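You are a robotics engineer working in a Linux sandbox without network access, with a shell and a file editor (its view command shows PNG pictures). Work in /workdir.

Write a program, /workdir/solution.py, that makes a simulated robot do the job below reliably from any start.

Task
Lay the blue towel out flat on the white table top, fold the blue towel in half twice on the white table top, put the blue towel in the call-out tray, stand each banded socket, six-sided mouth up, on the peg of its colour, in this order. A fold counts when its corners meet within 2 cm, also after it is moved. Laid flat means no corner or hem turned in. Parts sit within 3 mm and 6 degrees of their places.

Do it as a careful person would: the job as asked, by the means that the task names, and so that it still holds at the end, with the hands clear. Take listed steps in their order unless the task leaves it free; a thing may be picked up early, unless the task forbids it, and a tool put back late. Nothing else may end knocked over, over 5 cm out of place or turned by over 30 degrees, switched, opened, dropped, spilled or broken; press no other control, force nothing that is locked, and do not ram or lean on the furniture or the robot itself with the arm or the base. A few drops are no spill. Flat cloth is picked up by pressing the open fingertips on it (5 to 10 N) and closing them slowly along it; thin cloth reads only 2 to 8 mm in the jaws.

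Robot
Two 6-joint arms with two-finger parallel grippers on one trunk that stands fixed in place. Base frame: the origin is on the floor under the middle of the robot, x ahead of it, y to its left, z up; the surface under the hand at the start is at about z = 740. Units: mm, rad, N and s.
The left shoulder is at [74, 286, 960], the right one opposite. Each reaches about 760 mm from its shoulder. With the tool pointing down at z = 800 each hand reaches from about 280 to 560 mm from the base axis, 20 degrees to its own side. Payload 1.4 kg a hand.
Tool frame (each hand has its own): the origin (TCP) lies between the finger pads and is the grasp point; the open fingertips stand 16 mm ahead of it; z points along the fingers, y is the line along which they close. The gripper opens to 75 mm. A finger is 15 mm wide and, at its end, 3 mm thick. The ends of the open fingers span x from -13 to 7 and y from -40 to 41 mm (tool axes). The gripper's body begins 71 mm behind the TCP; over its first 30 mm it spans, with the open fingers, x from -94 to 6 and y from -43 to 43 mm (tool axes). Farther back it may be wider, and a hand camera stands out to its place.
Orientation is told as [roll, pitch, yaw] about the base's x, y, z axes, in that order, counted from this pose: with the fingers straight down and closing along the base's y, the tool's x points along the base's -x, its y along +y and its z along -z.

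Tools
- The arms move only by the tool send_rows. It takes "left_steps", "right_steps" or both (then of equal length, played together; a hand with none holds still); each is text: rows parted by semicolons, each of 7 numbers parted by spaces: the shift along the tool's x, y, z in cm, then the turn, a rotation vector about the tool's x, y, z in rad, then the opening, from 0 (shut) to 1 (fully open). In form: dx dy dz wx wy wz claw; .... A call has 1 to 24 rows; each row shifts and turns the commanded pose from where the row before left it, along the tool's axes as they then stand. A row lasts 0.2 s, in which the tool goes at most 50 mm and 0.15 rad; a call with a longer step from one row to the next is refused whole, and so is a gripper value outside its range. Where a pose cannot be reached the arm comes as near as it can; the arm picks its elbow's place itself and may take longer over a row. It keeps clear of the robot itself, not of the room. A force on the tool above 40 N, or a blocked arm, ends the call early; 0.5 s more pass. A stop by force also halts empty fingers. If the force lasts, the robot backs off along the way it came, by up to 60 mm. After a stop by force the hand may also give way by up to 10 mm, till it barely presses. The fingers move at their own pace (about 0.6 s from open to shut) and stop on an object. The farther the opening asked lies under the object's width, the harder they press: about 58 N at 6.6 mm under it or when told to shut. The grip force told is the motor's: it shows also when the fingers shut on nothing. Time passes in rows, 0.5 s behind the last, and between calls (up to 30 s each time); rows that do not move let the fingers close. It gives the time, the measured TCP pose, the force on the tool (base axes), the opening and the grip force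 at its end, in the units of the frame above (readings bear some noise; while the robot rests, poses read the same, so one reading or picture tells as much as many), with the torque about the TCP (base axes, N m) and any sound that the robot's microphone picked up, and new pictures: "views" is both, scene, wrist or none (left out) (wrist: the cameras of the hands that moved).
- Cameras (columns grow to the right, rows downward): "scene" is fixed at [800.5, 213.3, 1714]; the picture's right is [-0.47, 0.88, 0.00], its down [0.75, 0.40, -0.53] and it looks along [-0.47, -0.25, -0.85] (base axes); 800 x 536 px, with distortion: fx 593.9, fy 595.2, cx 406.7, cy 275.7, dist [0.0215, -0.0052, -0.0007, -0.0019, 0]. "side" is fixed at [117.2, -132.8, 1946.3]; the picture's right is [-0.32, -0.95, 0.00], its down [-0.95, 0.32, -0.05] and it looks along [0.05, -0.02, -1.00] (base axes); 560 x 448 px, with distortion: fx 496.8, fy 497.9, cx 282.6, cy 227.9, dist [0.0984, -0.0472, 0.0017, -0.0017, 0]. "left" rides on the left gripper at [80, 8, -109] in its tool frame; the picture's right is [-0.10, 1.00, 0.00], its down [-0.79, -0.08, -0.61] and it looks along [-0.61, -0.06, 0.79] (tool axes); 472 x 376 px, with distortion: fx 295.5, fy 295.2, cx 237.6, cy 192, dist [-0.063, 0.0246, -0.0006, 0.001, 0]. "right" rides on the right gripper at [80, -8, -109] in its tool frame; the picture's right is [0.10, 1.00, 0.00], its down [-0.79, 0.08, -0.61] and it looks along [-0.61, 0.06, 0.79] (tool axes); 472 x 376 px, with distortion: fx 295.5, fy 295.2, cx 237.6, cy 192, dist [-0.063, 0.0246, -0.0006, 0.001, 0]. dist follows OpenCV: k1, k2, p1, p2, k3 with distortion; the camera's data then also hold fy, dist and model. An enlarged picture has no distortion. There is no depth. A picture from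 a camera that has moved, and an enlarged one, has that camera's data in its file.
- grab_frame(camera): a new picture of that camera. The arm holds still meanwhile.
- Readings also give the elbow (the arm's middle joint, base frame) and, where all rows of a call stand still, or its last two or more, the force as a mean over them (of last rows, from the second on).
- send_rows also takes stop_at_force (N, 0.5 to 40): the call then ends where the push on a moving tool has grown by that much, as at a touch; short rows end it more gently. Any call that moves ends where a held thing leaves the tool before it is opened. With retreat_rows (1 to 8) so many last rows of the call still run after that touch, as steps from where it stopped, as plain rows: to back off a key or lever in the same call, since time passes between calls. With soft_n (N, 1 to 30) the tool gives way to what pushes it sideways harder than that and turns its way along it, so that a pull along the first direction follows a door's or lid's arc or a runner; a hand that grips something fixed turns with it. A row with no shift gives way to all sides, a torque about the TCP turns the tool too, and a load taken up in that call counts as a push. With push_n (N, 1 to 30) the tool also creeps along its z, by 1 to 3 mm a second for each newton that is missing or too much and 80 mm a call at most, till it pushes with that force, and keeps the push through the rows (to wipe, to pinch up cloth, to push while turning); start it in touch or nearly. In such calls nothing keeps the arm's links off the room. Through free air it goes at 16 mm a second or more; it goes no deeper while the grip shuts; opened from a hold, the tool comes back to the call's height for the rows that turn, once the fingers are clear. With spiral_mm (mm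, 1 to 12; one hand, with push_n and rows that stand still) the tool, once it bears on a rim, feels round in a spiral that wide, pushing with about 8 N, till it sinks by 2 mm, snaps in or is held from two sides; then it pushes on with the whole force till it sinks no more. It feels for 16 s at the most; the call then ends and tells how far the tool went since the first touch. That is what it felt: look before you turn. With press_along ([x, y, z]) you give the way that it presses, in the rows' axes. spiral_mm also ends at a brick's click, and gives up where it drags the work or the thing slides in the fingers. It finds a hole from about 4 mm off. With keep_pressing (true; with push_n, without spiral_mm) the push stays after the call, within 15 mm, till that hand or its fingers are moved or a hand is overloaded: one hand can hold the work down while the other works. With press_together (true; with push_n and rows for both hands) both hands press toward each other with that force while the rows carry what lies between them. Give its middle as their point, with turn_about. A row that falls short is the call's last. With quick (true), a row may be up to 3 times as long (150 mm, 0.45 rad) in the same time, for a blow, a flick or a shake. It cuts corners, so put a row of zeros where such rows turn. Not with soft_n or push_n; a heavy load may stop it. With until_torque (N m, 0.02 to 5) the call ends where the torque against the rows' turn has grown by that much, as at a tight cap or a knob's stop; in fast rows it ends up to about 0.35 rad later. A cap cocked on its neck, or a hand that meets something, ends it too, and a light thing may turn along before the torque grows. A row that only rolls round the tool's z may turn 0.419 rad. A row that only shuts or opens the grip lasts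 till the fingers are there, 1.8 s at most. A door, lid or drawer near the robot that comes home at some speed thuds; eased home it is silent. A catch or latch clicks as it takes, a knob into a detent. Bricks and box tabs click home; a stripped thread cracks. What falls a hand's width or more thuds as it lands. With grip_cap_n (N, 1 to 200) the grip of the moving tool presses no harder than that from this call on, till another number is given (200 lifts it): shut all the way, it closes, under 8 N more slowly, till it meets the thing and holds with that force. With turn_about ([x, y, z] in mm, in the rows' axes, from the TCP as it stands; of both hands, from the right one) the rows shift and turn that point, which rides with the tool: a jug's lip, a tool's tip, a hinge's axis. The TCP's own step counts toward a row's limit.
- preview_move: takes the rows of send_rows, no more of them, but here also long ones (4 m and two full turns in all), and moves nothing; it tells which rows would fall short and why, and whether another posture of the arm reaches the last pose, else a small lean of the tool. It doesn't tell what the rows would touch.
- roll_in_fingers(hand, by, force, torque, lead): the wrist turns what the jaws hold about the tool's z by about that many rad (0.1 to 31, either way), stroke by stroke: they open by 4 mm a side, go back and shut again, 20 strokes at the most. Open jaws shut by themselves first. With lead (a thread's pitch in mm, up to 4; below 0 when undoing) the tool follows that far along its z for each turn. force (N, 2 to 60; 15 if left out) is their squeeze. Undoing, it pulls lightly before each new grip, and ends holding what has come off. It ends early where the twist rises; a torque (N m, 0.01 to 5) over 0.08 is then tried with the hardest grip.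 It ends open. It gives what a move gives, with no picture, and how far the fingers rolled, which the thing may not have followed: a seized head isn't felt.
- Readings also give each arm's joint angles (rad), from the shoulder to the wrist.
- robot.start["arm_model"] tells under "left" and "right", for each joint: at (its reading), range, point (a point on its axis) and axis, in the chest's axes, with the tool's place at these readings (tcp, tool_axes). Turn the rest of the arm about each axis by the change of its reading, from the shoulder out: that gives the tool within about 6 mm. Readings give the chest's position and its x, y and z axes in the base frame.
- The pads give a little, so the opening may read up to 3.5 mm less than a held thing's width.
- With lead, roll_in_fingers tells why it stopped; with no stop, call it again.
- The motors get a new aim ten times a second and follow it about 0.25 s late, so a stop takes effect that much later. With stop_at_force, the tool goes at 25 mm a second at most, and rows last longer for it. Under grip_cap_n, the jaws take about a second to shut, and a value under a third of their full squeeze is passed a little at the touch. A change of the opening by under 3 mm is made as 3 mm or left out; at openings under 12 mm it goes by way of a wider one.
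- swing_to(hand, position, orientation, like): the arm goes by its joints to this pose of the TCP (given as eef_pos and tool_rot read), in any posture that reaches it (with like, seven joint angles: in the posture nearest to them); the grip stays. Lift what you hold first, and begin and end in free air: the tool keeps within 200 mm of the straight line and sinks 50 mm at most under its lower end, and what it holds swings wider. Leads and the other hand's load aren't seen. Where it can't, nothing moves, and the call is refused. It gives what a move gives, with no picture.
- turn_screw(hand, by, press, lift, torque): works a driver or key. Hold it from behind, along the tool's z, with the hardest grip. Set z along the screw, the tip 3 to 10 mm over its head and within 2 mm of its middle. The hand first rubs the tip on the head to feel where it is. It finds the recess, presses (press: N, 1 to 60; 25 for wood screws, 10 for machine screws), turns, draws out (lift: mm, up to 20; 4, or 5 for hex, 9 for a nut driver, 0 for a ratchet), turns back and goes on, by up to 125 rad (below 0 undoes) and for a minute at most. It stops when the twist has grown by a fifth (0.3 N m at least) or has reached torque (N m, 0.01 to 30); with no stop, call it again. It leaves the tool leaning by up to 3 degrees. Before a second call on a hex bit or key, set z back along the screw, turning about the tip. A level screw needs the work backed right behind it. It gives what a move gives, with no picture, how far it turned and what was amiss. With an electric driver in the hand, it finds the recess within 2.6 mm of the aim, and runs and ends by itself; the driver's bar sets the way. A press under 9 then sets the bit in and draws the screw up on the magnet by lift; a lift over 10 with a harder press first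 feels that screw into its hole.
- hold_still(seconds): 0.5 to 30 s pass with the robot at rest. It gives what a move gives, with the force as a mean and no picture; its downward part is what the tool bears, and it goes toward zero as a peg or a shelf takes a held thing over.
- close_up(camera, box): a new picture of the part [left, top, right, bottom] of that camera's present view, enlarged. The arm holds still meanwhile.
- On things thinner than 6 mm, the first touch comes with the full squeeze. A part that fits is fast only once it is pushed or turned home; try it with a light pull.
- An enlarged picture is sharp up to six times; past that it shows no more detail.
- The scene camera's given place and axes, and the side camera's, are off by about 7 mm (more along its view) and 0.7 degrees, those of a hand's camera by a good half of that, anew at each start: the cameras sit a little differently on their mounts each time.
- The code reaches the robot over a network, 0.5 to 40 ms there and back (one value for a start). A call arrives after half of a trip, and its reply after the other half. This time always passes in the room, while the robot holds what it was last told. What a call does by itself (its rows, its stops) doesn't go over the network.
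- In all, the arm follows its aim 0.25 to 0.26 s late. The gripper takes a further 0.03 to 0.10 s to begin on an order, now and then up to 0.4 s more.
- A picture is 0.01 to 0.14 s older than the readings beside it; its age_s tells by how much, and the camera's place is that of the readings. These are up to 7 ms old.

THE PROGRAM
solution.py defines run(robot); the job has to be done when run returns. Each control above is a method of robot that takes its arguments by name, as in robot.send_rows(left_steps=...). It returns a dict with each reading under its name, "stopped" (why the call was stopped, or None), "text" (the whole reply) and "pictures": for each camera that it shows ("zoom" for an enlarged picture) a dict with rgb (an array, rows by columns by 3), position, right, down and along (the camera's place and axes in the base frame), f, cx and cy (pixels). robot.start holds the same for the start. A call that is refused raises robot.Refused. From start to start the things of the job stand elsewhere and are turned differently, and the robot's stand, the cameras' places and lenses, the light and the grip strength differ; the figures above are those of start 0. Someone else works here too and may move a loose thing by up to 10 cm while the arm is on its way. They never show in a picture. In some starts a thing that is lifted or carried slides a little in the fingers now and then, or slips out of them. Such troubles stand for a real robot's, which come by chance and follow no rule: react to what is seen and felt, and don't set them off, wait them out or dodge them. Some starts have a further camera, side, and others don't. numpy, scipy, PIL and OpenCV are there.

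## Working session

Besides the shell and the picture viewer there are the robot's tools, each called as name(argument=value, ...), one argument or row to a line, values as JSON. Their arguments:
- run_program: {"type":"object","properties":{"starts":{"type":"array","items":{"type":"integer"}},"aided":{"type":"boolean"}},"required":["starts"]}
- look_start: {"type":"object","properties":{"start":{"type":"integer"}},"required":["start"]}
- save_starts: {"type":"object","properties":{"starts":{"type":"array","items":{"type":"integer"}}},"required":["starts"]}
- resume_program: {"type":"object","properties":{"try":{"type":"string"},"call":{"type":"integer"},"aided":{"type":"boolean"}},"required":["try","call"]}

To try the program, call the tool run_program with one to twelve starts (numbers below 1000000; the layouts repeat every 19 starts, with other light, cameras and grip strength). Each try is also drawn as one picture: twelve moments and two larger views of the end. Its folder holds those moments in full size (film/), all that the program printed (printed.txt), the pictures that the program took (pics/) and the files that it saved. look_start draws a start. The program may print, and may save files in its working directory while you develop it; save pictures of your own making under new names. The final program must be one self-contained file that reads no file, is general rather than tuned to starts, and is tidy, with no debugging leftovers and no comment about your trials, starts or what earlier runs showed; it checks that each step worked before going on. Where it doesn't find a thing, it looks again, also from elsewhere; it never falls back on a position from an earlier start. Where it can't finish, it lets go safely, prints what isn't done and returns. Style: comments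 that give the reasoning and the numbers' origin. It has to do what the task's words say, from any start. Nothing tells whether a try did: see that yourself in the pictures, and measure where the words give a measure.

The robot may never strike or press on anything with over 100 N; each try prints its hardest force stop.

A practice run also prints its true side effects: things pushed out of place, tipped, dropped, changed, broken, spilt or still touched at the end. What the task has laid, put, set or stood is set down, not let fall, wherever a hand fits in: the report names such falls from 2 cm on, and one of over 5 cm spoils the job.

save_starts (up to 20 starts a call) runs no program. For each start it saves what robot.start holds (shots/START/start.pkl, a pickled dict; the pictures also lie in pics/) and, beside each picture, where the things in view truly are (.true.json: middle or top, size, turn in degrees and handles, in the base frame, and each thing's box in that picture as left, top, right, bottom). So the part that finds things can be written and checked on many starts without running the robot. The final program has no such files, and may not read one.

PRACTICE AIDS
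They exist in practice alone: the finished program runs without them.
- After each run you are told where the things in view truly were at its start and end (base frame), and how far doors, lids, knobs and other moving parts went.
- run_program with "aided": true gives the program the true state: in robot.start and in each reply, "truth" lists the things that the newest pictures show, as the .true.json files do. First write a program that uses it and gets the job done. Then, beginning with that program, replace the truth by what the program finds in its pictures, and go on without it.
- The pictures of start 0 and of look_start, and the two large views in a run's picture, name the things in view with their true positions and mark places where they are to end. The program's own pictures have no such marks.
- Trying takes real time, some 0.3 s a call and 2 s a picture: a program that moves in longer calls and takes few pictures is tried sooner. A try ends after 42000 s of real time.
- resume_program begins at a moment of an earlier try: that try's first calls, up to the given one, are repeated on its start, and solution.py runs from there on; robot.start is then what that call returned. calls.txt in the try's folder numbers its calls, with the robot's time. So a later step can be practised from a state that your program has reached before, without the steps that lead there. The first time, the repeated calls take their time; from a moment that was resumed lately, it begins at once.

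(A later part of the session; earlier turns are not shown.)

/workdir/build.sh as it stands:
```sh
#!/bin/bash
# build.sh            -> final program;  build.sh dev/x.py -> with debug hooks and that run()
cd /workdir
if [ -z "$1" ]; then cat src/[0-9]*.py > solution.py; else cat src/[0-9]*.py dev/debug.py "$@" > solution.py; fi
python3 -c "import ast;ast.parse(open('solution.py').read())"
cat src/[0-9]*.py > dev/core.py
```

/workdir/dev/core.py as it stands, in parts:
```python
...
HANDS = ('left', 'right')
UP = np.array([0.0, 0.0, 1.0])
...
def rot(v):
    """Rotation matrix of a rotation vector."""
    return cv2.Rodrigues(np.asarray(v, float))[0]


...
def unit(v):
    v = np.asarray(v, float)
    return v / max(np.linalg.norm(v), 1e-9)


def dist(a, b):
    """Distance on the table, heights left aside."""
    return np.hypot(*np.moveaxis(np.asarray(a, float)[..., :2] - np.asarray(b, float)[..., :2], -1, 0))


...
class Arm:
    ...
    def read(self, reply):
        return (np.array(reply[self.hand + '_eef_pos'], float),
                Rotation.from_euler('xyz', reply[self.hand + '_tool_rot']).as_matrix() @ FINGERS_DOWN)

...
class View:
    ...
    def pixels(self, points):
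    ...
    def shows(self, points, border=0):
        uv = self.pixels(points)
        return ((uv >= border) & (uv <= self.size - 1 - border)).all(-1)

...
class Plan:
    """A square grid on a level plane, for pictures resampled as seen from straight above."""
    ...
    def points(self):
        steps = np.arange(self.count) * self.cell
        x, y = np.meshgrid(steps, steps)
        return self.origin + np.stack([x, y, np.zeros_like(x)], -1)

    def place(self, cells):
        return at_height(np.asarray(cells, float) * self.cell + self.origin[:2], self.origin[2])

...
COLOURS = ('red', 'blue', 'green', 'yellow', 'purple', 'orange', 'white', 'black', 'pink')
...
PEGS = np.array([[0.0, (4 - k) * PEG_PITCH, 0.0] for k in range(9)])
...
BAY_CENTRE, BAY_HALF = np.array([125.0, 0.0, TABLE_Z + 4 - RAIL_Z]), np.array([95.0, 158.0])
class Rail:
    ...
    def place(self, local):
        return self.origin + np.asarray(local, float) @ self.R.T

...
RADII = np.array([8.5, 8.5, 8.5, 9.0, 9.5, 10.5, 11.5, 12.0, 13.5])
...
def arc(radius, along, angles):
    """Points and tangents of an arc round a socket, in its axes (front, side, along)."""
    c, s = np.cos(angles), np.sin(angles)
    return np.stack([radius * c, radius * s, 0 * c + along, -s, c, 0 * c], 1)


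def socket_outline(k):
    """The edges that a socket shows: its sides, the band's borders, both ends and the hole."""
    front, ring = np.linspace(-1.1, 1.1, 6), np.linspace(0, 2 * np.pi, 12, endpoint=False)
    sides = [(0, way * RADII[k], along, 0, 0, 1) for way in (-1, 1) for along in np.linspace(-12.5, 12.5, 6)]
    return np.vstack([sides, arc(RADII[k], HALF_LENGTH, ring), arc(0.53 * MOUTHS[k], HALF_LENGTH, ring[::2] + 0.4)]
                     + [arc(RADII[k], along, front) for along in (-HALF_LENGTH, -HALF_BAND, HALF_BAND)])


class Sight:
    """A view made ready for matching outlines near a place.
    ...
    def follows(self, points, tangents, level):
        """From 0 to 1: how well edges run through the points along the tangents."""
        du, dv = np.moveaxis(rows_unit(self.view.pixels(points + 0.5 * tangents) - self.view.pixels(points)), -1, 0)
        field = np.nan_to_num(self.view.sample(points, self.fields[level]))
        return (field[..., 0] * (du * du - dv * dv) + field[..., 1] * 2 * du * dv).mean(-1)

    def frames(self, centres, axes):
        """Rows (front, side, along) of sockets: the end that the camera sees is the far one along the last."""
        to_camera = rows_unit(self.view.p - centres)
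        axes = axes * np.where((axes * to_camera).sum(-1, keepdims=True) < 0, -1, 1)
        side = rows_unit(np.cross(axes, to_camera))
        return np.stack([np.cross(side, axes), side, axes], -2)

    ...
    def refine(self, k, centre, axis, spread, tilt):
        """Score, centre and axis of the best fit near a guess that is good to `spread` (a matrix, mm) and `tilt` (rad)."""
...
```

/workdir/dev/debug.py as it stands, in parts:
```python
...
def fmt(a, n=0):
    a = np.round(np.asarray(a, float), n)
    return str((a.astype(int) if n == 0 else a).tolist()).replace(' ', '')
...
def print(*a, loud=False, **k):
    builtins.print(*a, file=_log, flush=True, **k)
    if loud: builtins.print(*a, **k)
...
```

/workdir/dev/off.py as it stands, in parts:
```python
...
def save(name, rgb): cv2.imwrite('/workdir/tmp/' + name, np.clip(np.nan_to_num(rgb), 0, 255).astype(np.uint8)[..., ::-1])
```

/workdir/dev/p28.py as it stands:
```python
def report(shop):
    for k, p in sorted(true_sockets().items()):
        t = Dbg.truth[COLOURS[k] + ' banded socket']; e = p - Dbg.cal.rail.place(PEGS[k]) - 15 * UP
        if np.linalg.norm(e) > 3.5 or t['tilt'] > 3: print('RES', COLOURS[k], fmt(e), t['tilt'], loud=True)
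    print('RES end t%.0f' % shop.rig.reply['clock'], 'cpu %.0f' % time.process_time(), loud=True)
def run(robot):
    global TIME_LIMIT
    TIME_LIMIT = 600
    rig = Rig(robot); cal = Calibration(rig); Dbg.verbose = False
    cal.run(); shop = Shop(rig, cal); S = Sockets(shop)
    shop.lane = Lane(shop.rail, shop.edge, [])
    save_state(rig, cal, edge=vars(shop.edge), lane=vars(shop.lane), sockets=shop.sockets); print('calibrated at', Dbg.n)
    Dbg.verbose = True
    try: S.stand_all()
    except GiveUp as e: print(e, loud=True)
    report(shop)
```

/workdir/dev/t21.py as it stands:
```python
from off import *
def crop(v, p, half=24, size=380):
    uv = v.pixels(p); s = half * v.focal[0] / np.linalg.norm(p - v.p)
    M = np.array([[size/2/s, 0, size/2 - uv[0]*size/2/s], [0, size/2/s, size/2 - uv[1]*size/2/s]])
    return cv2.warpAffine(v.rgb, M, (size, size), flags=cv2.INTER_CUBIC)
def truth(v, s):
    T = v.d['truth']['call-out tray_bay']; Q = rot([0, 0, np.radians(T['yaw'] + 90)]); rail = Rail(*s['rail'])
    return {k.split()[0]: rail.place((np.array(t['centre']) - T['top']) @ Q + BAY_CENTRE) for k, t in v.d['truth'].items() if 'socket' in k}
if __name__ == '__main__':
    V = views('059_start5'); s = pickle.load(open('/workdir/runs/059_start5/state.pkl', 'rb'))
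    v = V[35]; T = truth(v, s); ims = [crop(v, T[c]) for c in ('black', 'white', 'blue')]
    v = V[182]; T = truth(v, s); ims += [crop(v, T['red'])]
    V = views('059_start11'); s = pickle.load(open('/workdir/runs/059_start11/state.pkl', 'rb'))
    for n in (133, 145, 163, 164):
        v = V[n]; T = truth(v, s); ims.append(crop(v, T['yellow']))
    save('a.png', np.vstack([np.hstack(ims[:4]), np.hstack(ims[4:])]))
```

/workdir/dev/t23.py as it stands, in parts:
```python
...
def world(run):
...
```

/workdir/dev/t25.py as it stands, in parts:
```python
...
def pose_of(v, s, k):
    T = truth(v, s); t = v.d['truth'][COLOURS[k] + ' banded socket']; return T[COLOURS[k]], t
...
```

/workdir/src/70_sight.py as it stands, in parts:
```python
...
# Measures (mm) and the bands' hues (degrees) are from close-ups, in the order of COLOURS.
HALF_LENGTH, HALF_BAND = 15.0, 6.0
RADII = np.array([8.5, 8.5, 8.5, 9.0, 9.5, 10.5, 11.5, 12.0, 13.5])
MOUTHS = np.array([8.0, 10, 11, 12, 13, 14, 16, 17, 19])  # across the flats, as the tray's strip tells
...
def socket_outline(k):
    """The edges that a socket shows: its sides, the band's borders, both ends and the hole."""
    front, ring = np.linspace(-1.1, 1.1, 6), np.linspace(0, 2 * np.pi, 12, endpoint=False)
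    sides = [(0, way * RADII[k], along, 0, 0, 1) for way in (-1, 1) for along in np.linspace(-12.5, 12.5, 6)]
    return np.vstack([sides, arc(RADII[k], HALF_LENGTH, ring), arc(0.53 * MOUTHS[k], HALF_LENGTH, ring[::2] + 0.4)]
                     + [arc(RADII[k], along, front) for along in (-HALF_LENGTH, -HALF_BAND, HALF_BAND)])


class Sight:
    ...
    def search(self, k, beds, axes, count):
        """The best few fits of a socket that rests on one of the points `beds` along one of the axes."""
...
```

```bash
cd /workdir && cat src/64_fold.py dev/p24.py; cat src/50_outline.py
```

```text
# ----------------------------------------------------------------------------------------------
# Folding the towel and putting it in the tray
# ----------------------------------------------------------------------------------------------

TURNS = (np.pi / 2, -np.pi / 2)  # between the way that the jaws close and the hand's yaw


class Towel(Laying):
    """A fold is made by pinching the towel along its middle and lifting it: the ridge becomes the crease,
    and the halves hang corner to corner. Then it is drawn onto the table by the crease."""

    def __init__(self, shop):
        super().__init__(shop)
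        self.tray_ways = self.ways_into_tray()
        self.table_way = self.way_onto_table() if self.tray_ways else (None, None)
        if self.table_way[0] is None:
            raise GiveUp('no hand reaches from the towel to the tray')

    def fold_lengthwise(self, outline):
        rig, lane = self.rig, self.lane
        box = outline.rectangle(lane.side)
        ends = np.array([box[0] + box[3], box[1] + box[2]]) / 2
        along, inset = unit(ends[1] - ends[0]), 22.0
        spots = ends + np.outer([inset, -inset], along)
        span, drop = dist(*spots), (TOWEL_SHORT - PINCH_OPENING) / 2
        # Each hand keeps one lean all the way, so as not to wring the crease; that limits the way's length.
        for first in range(250, 160, -10):
            way = [(first, drop + 35), (first, drop + 16), (first - min(first - 140, 80), drop - 18), (60, 22), (40, SET_DOWN)]
            points = {hand: [lane.place(out, inset + side, up) for out, up in way] for hand, side in zip(HANDS, (0, span))}
            leans = {hand: rig.least_lean(hand, points[hand] + [spot, spot + 90 * UP], heading(lane.side)) for hand, spot in zip(HANDS, spots)}
            if None not in leans.values():
                break
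        else:
            return False
        print('fold1', first, leans)
        if not self.pinch_at(outline, {hand: (spot, aim(heading(along), leans[hand])) for hand, spot in zip(HANDS, spots)}, 100):
            return False
        snap(self, 'pinched')
        if not self.carry({hand: [(at_height(rig.tip(hand), CLOTH_Z + drop + 40), rig.axes(hand))] for hand in HANDS}, speed=100):
            return False
        snap(self, 'lifted')
        if not self.carry({hand: [(point, aim(heading(lane.side), leans[hand])) for point in points[hand]] for hand in HANDS}, speed=100):
            return False
        snap(self, 'laid')
        self.let_go(HANDS, -lane.out)
        self.middle = lane.place(100, TOWEL_LONG / 2)
        return True

    def way_down(self, hand, end, forward, turn, way, leans, most):
        """Strain and poses of a hand that draws the packet forward onto its bed, or None.

        `way` lists the distance before the end, the height and how far the fingers should trail;
        they trail more, up to `most`, where the arm needs that for its reach.
        """
        choices = []
        for lean in leans:
            R, poses, strain = aim(heading(forward) + turn, lean), [], 3 * abs(lean)
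            for back, up, least in way[::-1]:
                tip = end - back * forward + up * UP
                trail = next((t for t in np.arange(least, most, 0.1) if self.rig.room(hand, tip, trailing(R, forward, t)) > 0.05), None)
                if trail is None:
                    break
                poses.insert(0, (tip, trailing(R, forward, trail)))
                strain += trail - least
            else:
                choices.append((strain, poses))
        return min(choices, key=lambda choice: choice[0], default=None)

    def ways_into_tray(self):
        """(strain, poses, hand, turn, forward) of all ways along the bay, the easiest first.

        The packet hangs 180 mm deep from its spine, which comes to lie 40 mm beyond the fingers.
        """
        rail, ways = self.shop.rail, []
        for hand in HANDS:
            for forward in (rail.R[:, 1], -rail.R[:, 1]):
                for turn in TURNS:
                    for run in (225, 205, 185):
                        way = self.way_down(hand, rail.place(BAY_CENTRE) + 105 * forward, forward, turn,
                                            [(run, 200, 0.2), (run - 110, 152, 0.3), (40, 45, 0.5), (0, 16, 0.5)], (0, 0.15, -0.15, 0.3, -0.3), 1.35)
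                        if way:
                            ways.append((way[0] + (225 - run) / 50, way[1], hand, turn, forward))
        return sorted(ways, key=lambda way: way[0])

    def way_into_tray(self, spine, facing):
        """The easiest way for a packet whose spine lies there, and the lean of the hand that pinches it."""
        choices, leans = [], {}
        for way in self.tray_ways:
            hand, turn = way[2:4]
            if (hand, turn) not in leans:
                leans[hand, turn] = self.rig.least_lean(hand, [spine, spine + 120 * UP], heading(facing) + turn)
            if leans[hand, turn] is not None:
                choices.append((way[0] + 5 * abs(leans[hand, turn]), way[1:], leans[hand, turn]))
        return min(choices, key=lambda choice: choice[0], default=None)

    def way_onto_table(self):
        """Poses and direction in which the right hand lays the twice folded towel down, for the hand that takes it on.

        Hems stick where they touch the table. So the lowest one, 215 mm under the fingers, meets it on a
        gentle slope, and the packet is drawn on its tail as far as there is room, which combs the layers.
        """
        lane, shop, best = self.lane, self.shop, (np.inf, None, None)
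        for end in (lane.place(out, side) for out in range(70, 240, 40) for side in range(30, 440, 40)):
            for forward in map(toward, np.radians(range(0, 360, 15))):
                for turn in TURNS:
                    aside = toward(heading(forward) + turn)  # the packet spans 115 mm against this and 70 along it
                    for run in (430, 360, 300):
                        swept = np.array([end - back * forward + step * aside for back in np.linspace(-45, run + 30, 8) for step in (-115, -20, 70)])
                        if (430 - run) / 100 >= best[0] or shop.gap(swept).min() < 15 or not shop.is_open_table(swept).all():
                            continue
                        way = self.way_down('right', end, forward, turn, [(run, 240, 0.2), (run - 155, 170, 0.2), (120, 150, 0.2),
                                                                          (40, 45, 0.5), (0, 16, 0.5)], [0], 0.75)
                        if way:
                            strain = way[0] + (430 - run) / 100
                            onward = strain + self.tray_ways[0][0] < best[0] and self.way_into_tray(end + 20 * forward - 40 * aside, forward)
                            if onward and strain + onward[0] < best[0]:
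                                best = strain + onward[0], way[1], forward
                            break
        print('way onto table', best[0], best[1] and fmt([p[0] for p in best[1]]), best[1] and fmt([np.arccos(-p[1][2, 2]) for p in best[1]], 2))
        return best[1:]

    def fold_across(self, outline):
        """The right hand makes the second fold."""
        rig = self.rig
        box = outline.rectangle(self.lane.side)
        out = np.cross(UP, unit(box[1] + box[2] - box[0] - box[3]))
        spot = box.mean(0) + Q.get('a2', 40) * out  # the first crease is stiff, and carries the ridge across from the open side
        lean = rig.least_lean('right', [spot, spot + 180 * UP], heading(out))
        if lean is None or not self.pinch_at(outline, {'right': (spot, aim(heading(out), lean))}, 180, Q.get('o2', 56.0), Q.get('f2', 15.0)):
            return False
        snap(self, 'pinched')
        return self.draw_down('right', *self.table_way, 270)

    def draw_down(self, hand, poses, forward, clear):
        """Lifts what the hand holds to `clear` mm over the table, leads it through the poses and lets go."""
        rig = self.rig
        if not self.carry({hand: [rig.within_reach(hand, at_height(rig.tip(hand), TABLE_Z + clear), rig.axes(hand))]}, speed=100):
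            return False
        snap(self, 'lifted')
        over = rig.within_reach(hand, at_height(poses[0][0], TABLE_Z + clear), poses[0][1], 0.03)
        if not self.carry({hand: [over, poses[0]]}, speed=120, rest=4):
            return False
        snap(self, 'over')
        if not (self.carry({hand: poses[1:-1]}, speed=150) and self.carry({hand: poses[-1:]}, speed=100)):
            return False
        fingers = poses[-1][1][:, 2]
        rig.jaws[hand] = 26.0
        rig.shift(hand, 11 * np.cross(np.cross(fingers, forward), fingers) / np.linalg.norm(np.cross(fingers, forward)), speed=SLOW, rest=2)  # keeps the lower finger off the bed
        rig.shift(hand, -45 * fingers, speed=SLOW)
        self.middle = poses[-1][0] - 70 * forward
        return True

    def is_folded(self, outline, sides, along):
        box = outline.rectangle(along)
        over = dist(box, np.roll(box, -1, 0)) - np.tile(sides, 2)
        blunt = dist(box[:, None], outline.rim).min(1)
        print('folded? over', fmt(over), 'blunt', fmt(blunt), 'area %.3f' % (outline.area / np.prod(sides)))
        return True

    def put_in_tray(self, outline):
        """Takes the packet by its spine and draws it into the bay.

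        Friction alone would not bring up four layers. So one finger rests on them, while the other
        sweeps the spine toward it from the bare table, tilted down by the packet's thickness.
        """
        box = outline.rectangle(self.table_way[1])
        facing = unit(box[1] + box[2] - box[0] - box[3])
        opening, deep = 70.0, 50.0
        spot = (box[1] + box[2]) / 2 - facing * (deep - opening / 2)
        choice = self.way_into_tray(spot, facing)
        if choice is None:
            return False
        _, (poses, hand, turn, forward), lean = choice
        print('into tray', hand, turn, lean, fmt([p[0] for p in poses]), fmt([np.arccos(-p[1][2, 2]) for p in poses], 2))
        if not self.pinch_at(outline, {hand: (spot, trailing(aim(heading(facing) + turn, lean), facing, 0.1))}, 120, opening, 8.0, -facing, 8.0):
            return False
        snap(self, 'pinched')
        return self.draw_down(hand, poses, forward, 250)
def metrics(what, t):
    c = true_corners(False); D = np.linalg.norm(c[:, None] - c, axis=-1)
    print('RES %-6s' % what, 't%.0f #%d' % (t.rig.reply['clock'], Dbg.n), 'open', Dbg.truth['blue towel']['lies_open'], 'd01 %.0f d23 %.0f d03 %.0f d12 %.0f d02 %.0f d13 %.0f' % (D[0, 1], D[2, 3], D[0, 3], D[1, 2], D[0, 2], D[1, 3]), loud=True)
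    return D
def towel_round(t, o=None, k=0):
    if k <= 0: o = t.lay_out(); metrics('flat', t)
    if k <= 1:
        if not t.fold_lengthwise(o): return print('RES fold1 failed', loud=True)
        o = t.survey()[0]; t.is_folded(o, (TOWEL_LONG, TOWEL_SHORT / 2), t.lane.side); D = metrics('fold1', t)
        if np.sort(D.ravel())[7] > 30: return
    if k <= 2:
        if not t.fold_across(o): return print('RES fold2 failed', loud=True)
        o = t.survey()[0]; t.is_folded(o, (TOWEL_LONG / 2, TOWEL_SHORT / 2), t.table_way[1]); D = metrics('fold2', t)
        if D.max() > 50: return
    if not t.put_in_tray(o): return print('RES tray failed', loud=True)
    o = t.survey()[0]; t.is_folded(o, (TOWEL_LONG / 2, TOWEL_SHORT / 2), t.shop.rail.R[:, 1]); metrics('tray', t)
def limit(t, seconds):
    survey = t.survey
    def limited(**k):
        o = survey(**k)
        if k.get('park', True) and t.rig.reply['clock'] > seconds and sys._getframe(1).f_code.co_name == 'lay_out' and not t.lies_flat(o[0]): raise GiveUp('time')
        return o
    t.survey = limited
import sys
def run(robot):
    if robot.start['clock'] > 1:
        rig, shop, q = restore(robot); t = Towel(shop); t.middle = true_corners(False).mean(0) if 'middle' not in q else np.array(q['middle'])
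        limit(t, rig.reply['clock'] + q.get('limit', 300))
        try: towel_round(t, t.survey()[0] if q.get('stage', 1) else None, q.get('stage', 1))
        except GiveUp as e: print(e, loud=True)
        return
    rig = Rig(robot); cal = Calibration(rig); Dbg.verbose = False
    cal.run(); shop = Shop(rig, cal); shop.sockets = true_sockets()
    shop.lane = Lane(shop.rail, shop.edge, shop.sockets.values())
    save_state(rig, cal, edge=vars(shop.edge), lane=vars(shop.lane), sockets=shop.sockets); print('calibrated at', Dbg.n)
    print('lane', fmt(shop.lane.origin), fmt(shop.lane.out, 2))
    Dbg.verbose = True
    t = Towel(shop); limit(t, 520)
    try:
        while True: towel_round(t); t.put_down()
    except GiveUp as e: print(e, loud=True)


# ----------------------------------------------------------------------------------------------
# The towel's outline on the table
# ----------------------------------------------------------------------------------------------

TOWEL_LONG, TOWEL_SHORT = 432.0, 294.0  # measured on the flat towel
TOWEL_DIAGONAL = np.hypot(TOWEL_LONG, TOWEL_SHORT)
TOWEL_AREA = TOWEL_LONG * TOWEL_SHORT
CLOTH_Z = TABLE_Z + 2.0


def blueness(view):
    """About 0.5 on the towel, 0.25 in its sheen and 0 on the table, whatever the colour cast."""
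    r, g, b = np.moveaxis(np.log(cv2.GaussianBlur(view.rgb.astype(np.float32), (0, 0), 0.7) + 6), -1, 0)
    grey = (np.abs(b - r) < 0.35) & (np.abs(b - g) < 0.2) & (g > np.log(50))
    cast = [np.median(d[grey]) if grey.any() else 0.0 for d in (b - r, b - g)]
    return np.minimum(0.55 * (b - r - cast[0]), 1.2 * (b - g - cast[1]))


class Corner:
    """A point that juts out of the outline. `trust` tells how much it looks like a true corner."""

    def __init__(self, point, sides, trust):
        self.point, self.sides, self.trust = point, sides, trust


class Outline:
    """The blue patch nearest to a place, as one view shows it on the table."""

    def __init__(self, view, near, half, tray, least_area=8000.0):
        self.view = view
        self.plan = Plan(at_height(near, CLOTH_Z), half, 1.0)
        points = self.plan.points()
        values = view.sample(points, blueness(view))
        blue = cv2.morphologyEx(np.uint8((np.nan_to_num(values) > 0.17) & ~tray(points)), cv2.MORPH_OPEN, np.ones((3, 3), np.uint8))
        patches = [c[:, 0] for c in cv2.findContours(blue, cv2.RETR_EXTERNAL, cv2.CHAIN_APPROX_NONE)[0]
                   if cv2.contourArea(c) > least_area]
        self.found = bool(patches)
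        if not self.found:
            return
        patch = min(patches, key=lambda c: dist(self.plan.place(c), near).min())
        self.mask = cv2.fillPoly(np.zeros_like(blue), [patch], 1)
        self.depths = cv2.distanceTransform(np.pad(self.mask, 1), cv2.DIST_L2, 5)[1:-1, 1:-1]
        self.area = float(self.mask.sum())
        rim = self.plan.place(patch)
        length = np.r_[0, np.cumsum(dist(rim, np.roll(rim, -1, 0)))]
        closed = np.vstack([rim, rim[:1]])
        self.rim = np.stack([np.interp(np.arange(0, length[-1], 1.05), length, c) for c in closed.T], 1)  # about 1 mm apart
        self.middle = self.plan.place(np.argwhere(self.mask).mean(0)[::-1])

    def depth(self, points):
        """How far inside the outline the points lie."""
        cells = self.plan.cells(points)
        return ndimage.map_coordinates(self.depths, [cells[..., 1], cells[..., 0]], order=1)

    def extreme(self, direction):
        return self.rim[(self.rim @ direction).argmax()]

    def corners(self):
        """A true corner is a sharp right angle between straight hems; the end of a fold seldom is."""
        rim = ndimage.gaussian_filter1d(self.rim, 1.0, axis=0, mode='wrap')
        before, after = np.roll(rim, 22, 0) - rim, np.roll(rim, -22, 0) - rim
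        angle = np.arccos(np.clip((before * after).sum(1) / np.linalg.norm(before, axis=1) / np.linalg.norm(after, axis=1), -1, 1))
        tips = np.flatnonzero((angle == ndimage.minimum_filter1d(angle, 35, mode='wrap')) & (angle < 2.5)
                              & (self.depth(rim + (before + after) / 3) > 0.5))
        corners = []
        for tip in tips:
            lines = [rim[(tip + way * np.arange(5, 36)) % len(rim)] for way in (-1, 1)]
            sides = [unit(line[-8:].mean(0) - line[:8].mean(0)) for line in lines]
            bow = sum(np.cross(line - line.mean(0), side)[:, 2].std() for line, side in zip(lines, sides))
            along = np.linalg.lstsq(np.stack([sides[0], -sides[1]], 1), lines[1].mean(0) - lines[0].mean(0), rcond=None)[0]
            apex = lines[0].mean(0) + along[0] * sides[0]
            blunt = dist(apex, self.rim).min()
            skew = np.degrees(np.arcsin(np.clip(sides[0] @ sides[1], -1, 1)))
            trust = 1 / (1 + (skew / 14) ** 2 + (bow / 1.5) ** 2 + (blunt / 4) ** 2)
            corners.append(Corner(apex if blunt < 4 else rim[tip], sides, trust))
        return corners

    def hem_evidence(self, corner, held):
        """The share of the way from a corner to a held one along which a hem can be followed.

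        A hem shows as the outline, or as a thin dark line where it lies on cloth; under cloth it does not show.
        """
        way = unit(at_height(held - corner, 0))
        along, across = np.arange(0, dist(held, corner) - 110), np.arange(-60.0, 61)  # the grip crumples the rest
        points = corner + along[:, None, None] * way + across[:, None] * np.cross(UP, way)
        light = np.log(10 + np.nan_to_num(self.view.sample(points))[..., 2])
        line = ndimage.gaussian_filter(light, (2.5, 1.5), order=(0, 2))
        depth = self.depth(points)
        grain = np.median(np.abs(line[depth > 5])) + 1e-6 if (depth > 5).any() else 1.0
        shown = np.where(depth > 5, np.clip(line / grain / 3 - 0.7, 0, 1), depth > 0)
        best = np.where(np.abs(across) < 8, 0.0, -np.inf)
        for row in shown[:len(shown) // 4 * 4].reshape(-1, 4, len(across)).mean(1):  # the path may veer by 2 mm in 4
            best = row + ndimage.grey_dilation(best, structure=-0.12 * np.abs(np.arange(-2, 3)))
        return best.max() / (len(along) // 4)

    def rectangle(self, along):
        """Where the hems of a four-sided outline meet. The first side runs nearest to `along`, and the
        third corner lies to the left of it."""
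        box = at_height(cv2.boxPoints(cv2.minAreaRect(self.rim[:, :2].astype(np.float32))), CLOTH_Z)
        if np.cross(box[1] - box[0], box[2] - box[1])[2] < 0:
            box = box[::-1]
        box = np.roll(box, -np.argmax([unit(b - a) @ along for a, b in zip(box, np.roll(box, -1, 0))]), 0)
        corners = []
        for k, corner in enumerate(box):
            ways = unit(box[k - 1] - corner), unit(box[(k + 1) % 4] - corner)
            u, v = ((self.rim - corner) @ way for way in ways)
            hems = u[(v > 20) & (v < 75) & (u < v)], v[(u > 20) & (u < 75) & (v < u)]
            corners.append(corner + sum(way * (np.median(hem) if len(hem) else 0) for way, hem in zip(ways, hems)))
        return np.array(corners)

    def pinch_spot(self, near, R, opening, inset, free):
        """The spot nearest to a point where both fingertips stand `inset` inside the cloth, or None."""
        spots = Plan(at_height(near, CLOTH_Z), 100, 2.0).points().reshape(-1, 3)
        half = R[:, 1] * (opening + 3) / 2  # a fingertip is 3 mm thick and 15 wide
        wide = np.cross(R[:, 1], UP) * 7.5
        spots = spots[np.minimum.reduce([self.depth(spots + k * half + j * wide) for k in (-1, 0, 1) for j in (-1, 1)]) >= inset]
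        behind = -R[:, 2] * 35 / -R[2, 2]  # where the fingers pass the height of a socket
        spots = spots[np.all([free(spots + k * half + j * behind) for k in (-1, 1) for j in (0, 1)], 0)]
        return spots[dist(spots, near).argmin()] if len(spots) else None

    def as_seen(self, spot, view, clear):
        """Where a hand's camera shows a spot of this outline, or None if the towel has been moved."""
        rim = ndimage.gaussian_filter1d(self.rim, 3.0, axis=0, mode='wrap')
        normals = np.cross(np.roll(rim, -4, 0) - np.roll(rim, 4, 0), UP)[::4]
        rim, normals = rim[::4], normals / np.linalg.norm(normals, axis=1, keepdims=True)
        normals *= np.sign(np.mean(self.depth(rim - 4 * normals) - self.depth(rim + 4 * normals)))
        across = np.arange(-20, 20.1, 0.5)
        lines = rim[:, None] + normals[:, None] * across[:, None]
        shown = clear(lines).all(1) & (dist(rim, view.p) < 1.8 * (view.p[2] - CLOTH_Z))  # flatter sights are too unsure
        if shown.sum() < 20:
            return None
        rim, normals = rim[shown], normals[shown]
        profiles = np.nan_to_num(view.sample(lines[shown], blueness(view)))
        offset, fall = peak_of(-ndimage.gaussian_filter1d(profiles, 2.0, order=1, axis=1), across)
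        found, nadir = rim + normals * offset[:, None], at_height(view.p, CLOTH_Z)
        spread = np.array([8.0, 8.0, 0.02, 0.025])  # shift, turn, and scale from an error in the camera's height

        def misfit(x):
            placed = spot + (rim - spot) @ rot([0, 0, x[2]]).T + [x[0], x[1], 0]
            return np.r_[((nadir + (placed - nadir) * (1 + x[3]) - found) * normals).sum(1) * (fall > 0.01) / 2, x / spread]

        fit = least_squares(misfit, np.zeros(4), loss='soft_l1', x_scale=spread)
        agree = (np.abs(fit.fun[:-4]) < 2) & (fall > 0.01)
        print('as_seen', fmt(fit.x, 3), len(agree), '%.2f' % agree.mean())
        return spot + [fit.x[0], fit.x[1], 0] if agree.mean() > 0.6 else None


def lowest_point(views, held, clear_of_fingers):
    """The lowest point of the cloth that hangs from `held`, carved from a hand camera's views, or None.

    A single view gives no depth; the cloth is then taken to hang straight under the hand.
    """
    cell = 3.0
    points = Plan(at_height(held, 0), 135, cell).points() + np.arange(held[2] - 545, held[2] - 110, cell)[:, None, None, None] * UP
    cloth, seen = np.ones(points.shape[:-1], bool), 0
    for view in views:
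        # The tip is often pale with sheen. So is a window, but not in the same place from all sides.
        blue = view.sample(points, cv2.dilate(np.float32(blueness(view) > 0.11), np.ones((5, 5), np.uint8)))
        clear = clear_of_fingers(view, points)
        cloth &= ~clear | (blue > 0.5)
        seen = seen + clear
    if len(views) == 1:
        cloth &= np.abs((points - held) @ unit(at_height(held - views[0].p, 0))) < 6
    parts, count = ndimage.label(cloth & (seen >= min(len(views), 3)), np.ones((3, 3, 3)))
    if not count:
        return None
    sizes = np.bincount(parts.ravel())
    towel = points[(parts > 0) & (sizes[parts] > 0.1 * sizes[1:].max())]
    bottom = towel[:, 2].min()
    tip = towel[towel[:, 2].argmin()]
    return at_height(towel[(towel[:, 2] < bottom + 20) & (dist(towel, tip) < 25)].mean(0), bottom + cell)
```

```bash
cd /workdir && python3 - <<'E'
import json
for t in json.load(open('shots/0/pics/000_scene.true.json')) if isinstance(json.load(open('shots/0/pics/000_scene.true.json')),list) else json.load(open('shots/0/pics/000_scene.true.json')).get('things',[]):
    if 'socket' in t['name'] or 'peg' in t['name']: print({k:v for k,v in t.items() if k!='box'})
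E
for s in 5 11; do echo == $s; grep -E 'PLAN|held|would|pressed|rail|SLIP' runs/060_start$s/log.txt | cut -c1-90 | head -48; done
```

```text
{'name': 'red banded socket', 'centre': [203.0, -159.0, 755.0], 'size': [17.0, 17.0, 30.0], 'yaw': -57.0, 'tilt': 0, 'foot_top_z': [740.0, 770.0]}
{'name': 'blue banded socket', 'centre': [264.0, 17.0, 755.0], 'size': [17.0, 17.0, 30.0], 'yaw': 99.0, 'tilt': 0, 'foot_top_z': [740.0, 770.0]}
{'name': 'green banded socket', 'centre': [253.0, -31.0, 755.0], 'size': [17.0, 17.0, 30.0], 'yaw': -4.0, 'tilt': 0, 'foot_top_z': [740.0, 770.0]}
{'name': 'yellow banded socket', 'centre': [247.0, -96.0, 755.0], 'size': [18.0, 18.0, 30.0], 'yaw': -84.0, 'tilt': 0, 'foot_top_z': [740.0, 770.0]}
{'name': 'purple banded socket', 'centre': [213.0, 262.0, 755.0], 'size': [19.0, 19.0, 30.0], 'yaw': 42.0, 'tilt': 0, 'foot_top_z': [740.0, 770.0]}
{'name': 'orange banded socket', 'centre': [261.0, 158.0, 755.0], 'size': [21.0, 21.0, 30.0], 'yaw': -83.0, 'tilt': 0, 'foot_top_z': [740.0, 770.0]}
{'name': 'white banded socket', 'centre': [242.0, 60.0, 755.0], 'size': [23.0, 23.0, 30.0], 'yaw': -63.0, 'tilt': 0, 'foot_top_z': [740.0, 770.0]}
{'name': 'black banded socket', 'centre': [262.0, 109.0, 755.0], 'size': [24.0, 24.0, 30.0], 'yaw': 71.0, 'tilt': 0, 'foot_top_z': [740.0, 770.0]}
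{'name': 'pink banded socket', 'centre': [190.0, 132.0, 755.0], 'size': [27.0, 27.0, 30.0], 'yaw': -86.0, 'tilt': 0, 'foot_top_z': [740.0, 770.0]}
== 5
PLAN pink ('left', '[-0.25,0.6]', '[489,-150,773]', '[-0.96,0.6]')
held 0.38 [-0.1,-1.0,-0.6] [0.05,-0.05,1.0]
rail 0.81 [-0.0,-1.7,1.4]
   would end off by [0.7,-1.1,-0.2]
pressed [-1.6,-0.9,-3.5] {}
PLAN black ('right', '[0.6,0.1]', '[513,-125,773]', '[0.52,0.1]')
held 0.47 [-0.3,0.5,1.1] [-0.01,0.02,1.0]
rail 0.36 [-0.7,1.0,-0.4]
   would end off by [0.3,-0.5,0.2]
pressed [-0.5,1.0,-1.3] {}
PLAN white ('right', '[0.65,0.2]', '[538,-101,773]', '[0.55,0.2]')
held 0.42 [-0.4,0.7,0.8] [0.01,0.02,1.0]
rail 0.42 [-0.9,1.4,-0.1]
   would end off by [-0.2,-1.6,2.3]
pressed [-2.4,-1.8,6.7] {}
pressed [-4.1,0.1,5.9] {'spiral_mm': 5}
PLAN white ('right', '[-0.75,0.2]', '[538,-101,773]', '[0.55,0.2]')
PLAN orange ('left', '[-0.37,0.7]', '[563,-76,773]', '[-0.64,0.7]')
held 0.46 [-0.2,-1.1,-3.1] [0.09,-0.09,0.99]
rail 0.71 [0.0,0.2,-0.4]
   would end off by [0.1,-0.4,1.7]
pressed [-0.5,-1.5,-3.9] {}
PLAN purple ('right', '[0.72,0.5]', '[588,-51,773]', '[0.89,0.5]')
held 0.36 [-1.9,0.8,4.4] [0.04,0.04,1.0]
rail 0.57 [-1.4,2.3,-0.3]
   would end off by [-0.3,-2.7,2.8]
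pressed [1.3,1.6,-4.8] {}
PLAN purple ('right', '[0.44,0.5]', '[588,-51,773]', '[0.74,0.5]')
PLAN yellow ('right', '[0.64,0.6]', '[613,-26,773]', '[0.76,0.6]')
held 0.43 [-0.8,0.8,1.2] [0.05,0.05,1.0]
rail 0.54 [-2.5,2.7,-0.7]
   would end off by [-1.3,-2.7,2.7]
pressed [1.5,1.8,-4.5] {}
PLAN yellow ('right', '[0.76,0.6]', '[613,-26,773]', '[0.76,0.6]')
PLAN green ('left', '[-0.27,0.8]', '[637,-1,773]', '[-0.93,0.8]')
held 0.27 [-0.9,-1.0,1.7] [0.01,-0.04,1.0]
rail 0.76 [0.2,-0.7,-1.0]
   would end off by [0.5,0.4,0.6]
pressed [-0.8,-3.0,-3.3] {}
PLAN blue ('left', '[-0.65,0.8]', '[662,24,773]', '[-0.73,0.8]')
held 0.38 [-0.8,-1.1,2.2] [0.03,-0.03,1.0]
rail 0.74 [0.2,-1.3,-1.4]
   would end off by [0.4,1.1,0.7]
pressed [0.9,-1.7,-3.6] {}
PLAN red ('left', '[-0.45,0.85]', '[687,49,773]', '[-0.68,0.85]')
held 0.37 [2.6,-0.3,-1.8] [0.15,-0.15,0.98]
rail 0.74 [1.1,-0.3,-1.9]
   would end off by [6.2,-5.1,1.2]
== 11
PLAN pink ('left', '[0.97,-0.0]', '[354,241,773]', '[-1.4,-0.0]')
held 0.46 [-1.3,-0.2,0.4] [0.0,-0.01,1.0]
rail 0.80 [3.5,-1.8,-0.5]
   would end off by [0.4,0.8,2.7]
pressed [0.2,0.5,-2.7] {}
PLAN black ('left', '[0.17,-0.1]', '[354,276,773]', '[-1.13,-0.1]')
held 0.45 [-1.6,0.0,1.2] [0.01,-0.01,1.0]
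rail 0.56 [2.7,-0.7,0.4]
   would end off by [0.4,-0.3,0.7]
pressed [0.3,1.8,-0.3] {}
PLAN white ('left', '[0.93,-0.1]', '[355,311,773]', '[1.24,-0.1]')
held 0.37 [-1.7,-0.2,0.4] [0.01,-0.01,1.0]
rail 0.39 [0.7,-0.8,-0.3]
   would end off by [0.1,-0.8,0.8]
pressed [0.8,0.2,-2.1] {}
PLAN white ('left', '[1.24,-0.0]', '[355,311,773]', '[1.24,-0.0]')
PLAN orange ('left', '[1.14,-0.0]', '[355,346,773]', '[1.21,-0.0]')
held 0.40 [-1.4,-0.1,0.5] [0.04,0.0,1.0]
rail 0.47 [0.7,-0.1,-0.2]
   would end off by [-0.2,-2.7,4.8]
pressed [0.7,2.4,-6.4] {}
PLAN purple ('left', '[-1.23,-0.0]', '[355,381,773]', '[1.17,-0.0]')
held 0.36 [-1.6,-0.3,1.9] [0.01,-0.01,1.0]
rail 0.57 [0.1,0.6,-0.5]
   would end off by [0.3,-0.4,0.8]
pressed [0.0,-0.2,-0.7] {}
PLAN yellow ('left', '[0.82,-0.0]', '[355,416,773]', '[0.98,-0.0]')
held 0.53 [-1.2,-0.3,0.1] [-0.0,0.01,1.0]
rail 0.71 [-0.4,1.0,-0.3]
   would end off by [-0.3,-0.1,1.9]
pressed [0.7,0.8,-2.3] {}
PLAN green ('left', '[0.66,-0.0]', '[356,452,773]', '[1.07,-0.0]')
held 0.38 [-2.1,-0.6,2.2] [-0.03,-0.0,1.0]
rail 0.68 [-0.7,0.2,0.3]
   would end off by [-1.0,-0.1,1.6]
pressed [0.7,2.3,-2.8] {}
PLAN blue ('left', '[0.02,-0.5]', '[356,487,773]', '[1.61,-0.5]')
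held 0.29 [-4.5,-0.2,2.8] [-0.01,-0.08,1.0]
rail 0.58 [-1.5,0.9,2.3]
   would end off by [0.8,-1.8,-0.0]
pressed [0.8,0.1,-2.0] {}
PLAN red ('left', '[-0.52,-0.4]', '[356,522,773]', '[1.54,-0.4]')
held 0.34 [-1.2,0.0,-0.4] [-0.03,-0.01,1.0]
rail 0.75 [-2.4,0.1,2.1]
   would end off by [1.0,0.5,-1.4]
pressed [0.4,-1.3,-0.1] {}
```

```bash
cd /workdir && grep -nE 'held|inspect' runs/060_start11/log.txt | head -8 | cut -c1-100; python3 - <<'E'
import sys; sys.path.insert(0,'dev')
from t23 import *
V,s,shop=world('060_start11')
print([(n,v.name,int(v.focal[0])) for n,v in V.items() if n>28][:30], V[max(V)].size)
E
```

```text
8:inspect pink 0.50 rival 0.13 moved [-0.8,2.7,-0.2] axis [0.02,0.0,1.0]
14:held 0.46 [-1.3,-0.2,0.4] [0.0,-0.01,1.0]
22:inspect pink 0.42 rival 0.18 moved [3.7,-0.7,-2.1] axis [0.01,-0.08,1.0]
26:inspect black 0.50 rival 0.11 moved [0.1,-0.3,1.6] axis [0.02,-0.0,1.0]
32:held 0.45 [-1.6,0.0,1.2] [0.01,-0.01,1.0]
40:inspect black 0.41 rival 0.26 moved [2.4,1.0,0.7] axis [0.01,0.0,1.0]
44:inspect white 0.57 rival 0.12 moved [-2.7,-0.2,1.3] axis [0.02,-0.0,1.0]
50:held 0.37 [-1.7,-0.2,0.4] [0.01,-0.01,1.0]
[(31, 'scene', 1428), (32, 'side', 1254), (33, 'scene', 1988), (34, 'scene', 2135), (35, 'side', 1552), (36, 'side', 1445), (38, 'left', 1456), (43, 'left', 607), (48, 'left', 1069), (50, 'left', 1086), (55, 'left', 620), (60, 'left', 1122), (62, 'left', 1505), (67, 'left', 623), (72, 'left', 1142), (74, 'scene', 1428), (75, 'side', 1254), (76, 'scene', 1988), (77, 'scene', 2135), (78, 'side', 1552), (79, 'side', 1445), (81, 'left', 1180), (83, 'left', 1274), (88, 'left', 616), (93, 'left', 1170), (95, 'left', 1139), (100, 'left', 609), (105, 'left', 1222), (107, 'left', 1464), (112, 'left', 628)] [560 445]
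```

```bash
cd /workdir && cat > dev/t26.py <<'E'
from t25 import *
V,s,shop=world('060_start11')
ims=[]
for n,k in ((38,8),(50,7),(62,6),(43,8),(83,5),(107,3)):
    v=V[n]; c,t=pose_of(v,s,k); S=Sight(v,c); f=S.refine(k,c,UP,np.eye(3)*3,0.05)
    print(n,k,'%.2f'%f[0],fmt(f[1]-c,1))
    sz=500; uv=v.pixels(f[1]); h=24*v.focal[0]/np.linalg.norm(f[1]-v.p); im=crop(v,f[1],24,sz)
    fr=S.frames(f[1][None],f[2][None])[0]
    for p in (v.pixels(f[1]+socket_outline(k)[:,:3]@fr)-uv)*sz/2/h+sz/2: cv2.circle(im,tuple(int(x*8) for x in p),12,(255,0,0),-1,cv2.LINE_AA,3)
    ims.append(im)
save('a.png',np.vstack([np.hstack(ims[:3]),np.hstack(ims[3:])]))
E
cd dev && python3 t26.py
```

```text
38 8 0.50 [-1.6,1.1,-1.3]
50 7 0.49 [-1.0,-0.2,1.7]
62 6 0.57 [-3.8,-0.8,0.9]
43 8 0.45 [3.0,-2.4,-2.8]
83 5 0.58 [-2.9,1.7,-2.4]
107 3 0.66 [-2.0,0.4,-0.5]
```

View /workdir/tmp/a.png

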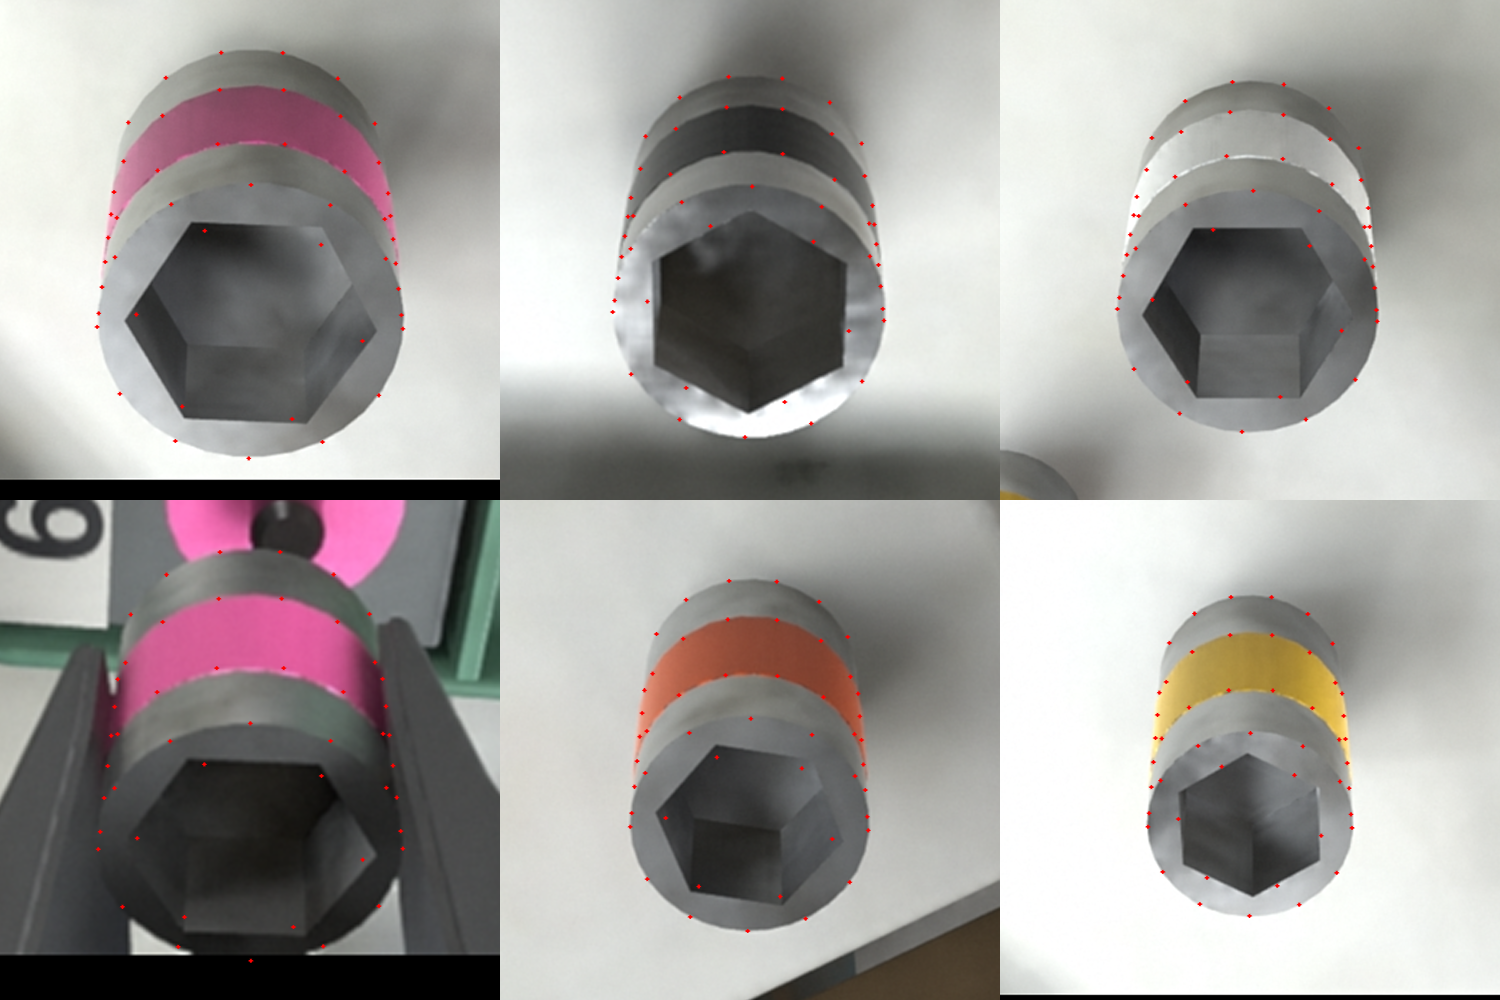

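```bash
cd /workdir && cat > dev/t27.py <<'E'
from t25 import *
from scipy.optimize import minimize
import re
def outline(r, rb, lo, hi):
    front, ring = np.linspace(-1.2, 1.2, 16), np.linspace(0, 2*np.pi, 36, endpoint=False)
    sides = [(0, w*rb, a, 0,0,1) for w in (-1,1) for a in np.linspace(-5,5,4)]
    return np.vstack([sides, arc(r,15,ring), arc(r,-15,front), arc(rb,lo,front), arc(r,hi,front)])
res={}
for run in ('060_start11','060_start5','060_start16','060_start3','060_start10'):
    V,s,shop=world(run)
    for n,v in V.items():
        if v.name not in HANDS or n<30 or v.focal[0]<900: continue
        T=truth(v,s); k=min(range(9),key=lambda k: np.linalg.norm(v.pixels(T[COLOURS[k]])-v.size/2) if COLOURS[k] in T else 1e9); c=T[COLOURS[k]]
        if c[2]>760 or v.d['truth'][COLOURS[k]+' banded socket']['tilt']>2: continue
        S=Sight(v,c); f=S.refine(k,c,UP,np.eye(3)*3,0.02)
        if f[0]<0.42: continue
        fr=S.frames(f[1][None],f[2][None])[0]; ray=unit(f[1]-v.p)
        def sc(x,level):
            out=[]
            for y in x:
                cc=f[1]+y[0]*.4*fr[1]+y[1]*.4*np.cross(ray,fr[1])+y[2]*2*ray; a=unit(f[2]+y[3]*.015*fr[0]+y[4]*.015*fr[1]); F=S.frames(cc,a)
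                o=outline(RADII[k]-.1+y[5]*.2,RADII[k]+.1+y[6]*.2,-6+y[7]*.3,6+y[8]*.3)
                out.append(S.follows(cc+o[:,:3]@F,o[:,3:]@F,2))
            return np.array(out)
        y=minimize(lambda y:-sc([y],2)[0]+.002*(y@y),np.zeros(9),method='Powell',options=dict(xtol=.02,ftol=1e-4)).x
        cc=f[1]+y[2]*2*ray
        res.setdefault(k,[]).append([RADII[k]-.1+y[5]*.2,RADII[k]+.1+y[6]*.2,-6+y[7]*.3,6+y[8]*.3,(f[1]-c)@ray,(cc-c)@ray,sc([y],2)[0]])
for k in sorted(res): print(COLOURS[k],len(res[k]),fmt(np.median(res[k],0),2),fmt(np.std(res[k],0),2))
E
cd dev && time python3 t27.py
```

```text
green 1 [8.45,8.56,-5.76,6.65,-1.59,-2.54,0.59] [0.0,0.0,0.0,0.0,0.0,0.0,0.0]
yellow 5 [8.99,9.03,-5.89,6.73,1.21,0.38,0.75] [0.06,0.02,0.05,0.08,0.79,1.43,0.03]
purple 3 [9.51,9.64,-5.68,6.63,-0.53,-1.38,0.75] [0.03,0.02,0.02,0.05,1.29,1.35,0.02]
orange 3 [10.44,10.58,-5.84,6.53,1.95,1.15,0.75] [0.03,0.06,0.14,0.22,0.64,0.82,0.08]
white 4 [11.47,11.46,-6.05,6.91,-0.37,-1.14,0.7] [0.03,0.03,0.12,0.01,1.55,1.5,0.03]
black 3 [11.96,12.19,-5.52,6.74,-1.69,-2.07,0.78] [0.11,0.05,0.15,0.11,0.76,1.67,0.09]
pink 2 [13.45,13.58,-5.73,6.68,1.32,0.84,0.75] [0.02,0.01,0.01,0.09,0.18,0.26,0.04]
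real	0m13.485s
user	0m10.678s
sys	0m0.436s
```

```bash
cd /workdir && python3 - <<'E'
import re
p='src/70_sight.py'; s=open(p).read()
s=s.replace("HALF_LENGTH, HALF_BAND = 15.0, 6.0\n","HALF_LENGTH, BAND_BORDERS = 15.0, (-5.8, 6.6)  # the nearer border shows the band's thickness too\n")
s=s.replace("for along in (-HALF_LENGTH, -HALF_BAND, HALF_BAND)])","for along in (-HALF_LENGTH, *BAND_BORDERS)])")
open(p,'w').write(s)
E
./build.sh dev/p28.py; cat > dev/t28.py <<'E'
from t25 import *
import collections
R=collections.defaultdict(list); rng=[]
for n in range(19):
    t=json.load(open('/workdir/shots/%d/pics/000_scene.true.json'%n)); t=t if isinstance(t,list) else t['things']
    B=[x for x in t if x['name']=='call-out tray' and 'top' in x]
    if not B: continue
    T=B[0]; Q=rot([0,0,np.radians(T['yaw']+90)])
    rng+=[(np.array(x['centre'])-T['top'])@Q+BAY_CENTRE for x in t if 'socket' in x['name']]
print('range',fmt(np.min(rng,0)),fmt(np.max(rng,0)))
for run in ('060_start11','060_start5','060_start16','060_start3','060_start10','060_start1'):
    V,s,shop=world(run); L=[v for v in V.values() if v.name in('scene','side') and v.n>30 and v.focal[0]>1400]
    for v in L[:6]+L[6::7][:6]+L[-4:]:
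        if any(v.d['opening'][h]<60 for h in HANDS): continue
        T=truth(v,s); S=Sight(v,shop.rail.origin)
        for k in range(9):
            c=T.get(COLOURS[k]); peg=shop.rail.place(PEGS[k])+15*UP
            if c is None: continue
            tilt=v.d['truth'][COLOURS[k]+' banded socket']['tilt']
            on=dist(c,peg)<4
            if v.shows(peg,25):
                f=max(S.search(k,Plan(peg-15*UP,6,2.0).points().reshape(-1,3),[UP],1) or [(0,)],key=lambda f:f[0])
                if on or min(dist(x,peg) for x in T.values())>20: R[v.name,'seated' if on else 'empty'].append((f[0],k))
            if not on and tilt<3 and v.shows(c,25): R[v.name,'table'].append((S.refine(k,c,UP,np.eye(3)*2.5,.03)[0],k))
for key in sorted(R):
    a=np.array(R[key]); o=np.argsort(a[:,0]); print(key,len(a),fmt(np.percentile(a[:,0],[0,5,25,50,75,95,100]),2),'low',fmt(a[o[:5],1]),'high',fmt(a[o[-5:],1]))
E
cd dev && time python3 t28.py
```

```text
range [-170,-321,-3] [18,209,-3]
('scene', 'empty') 123 [0.06,0.09,0.11,0.14,0.22,0.27,0.32] low [7,7,7,1,1] high [1,8,2,2,2]
('scene', 'seated') 65 [0.16,0.17,0.28,0.46,0.5,0.59,0.64] low [8,8,8,8,8] high [3,3,6,1,0]
('scene', 'table') 131 [0.33,0.35,0.52,0.56,0.6,0.64,0.67] low [2,2,2,2,2] high [1,1,1,1,0]
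('side', 'empty') 77 [0.22,0.23,0.27,0.3,0.31,0.32,0.33] low [6,6,6,6,6] high [5,8,3,8,5]
('side', 'seated') 33 [0.25,0.31,0.4,0.44,0.46,0.52,0.52] low [4,6,6,6,6] high [7,7,7,7,7]
('side', 'table') 68 [0.22,0.23,0.27,0.36,0.47,0.51,0.53] low [2,2,1,2,1] high [6,6,6,1,5]
real	0m26.850s
user	0m25.659s
sys	0m0.437s
```

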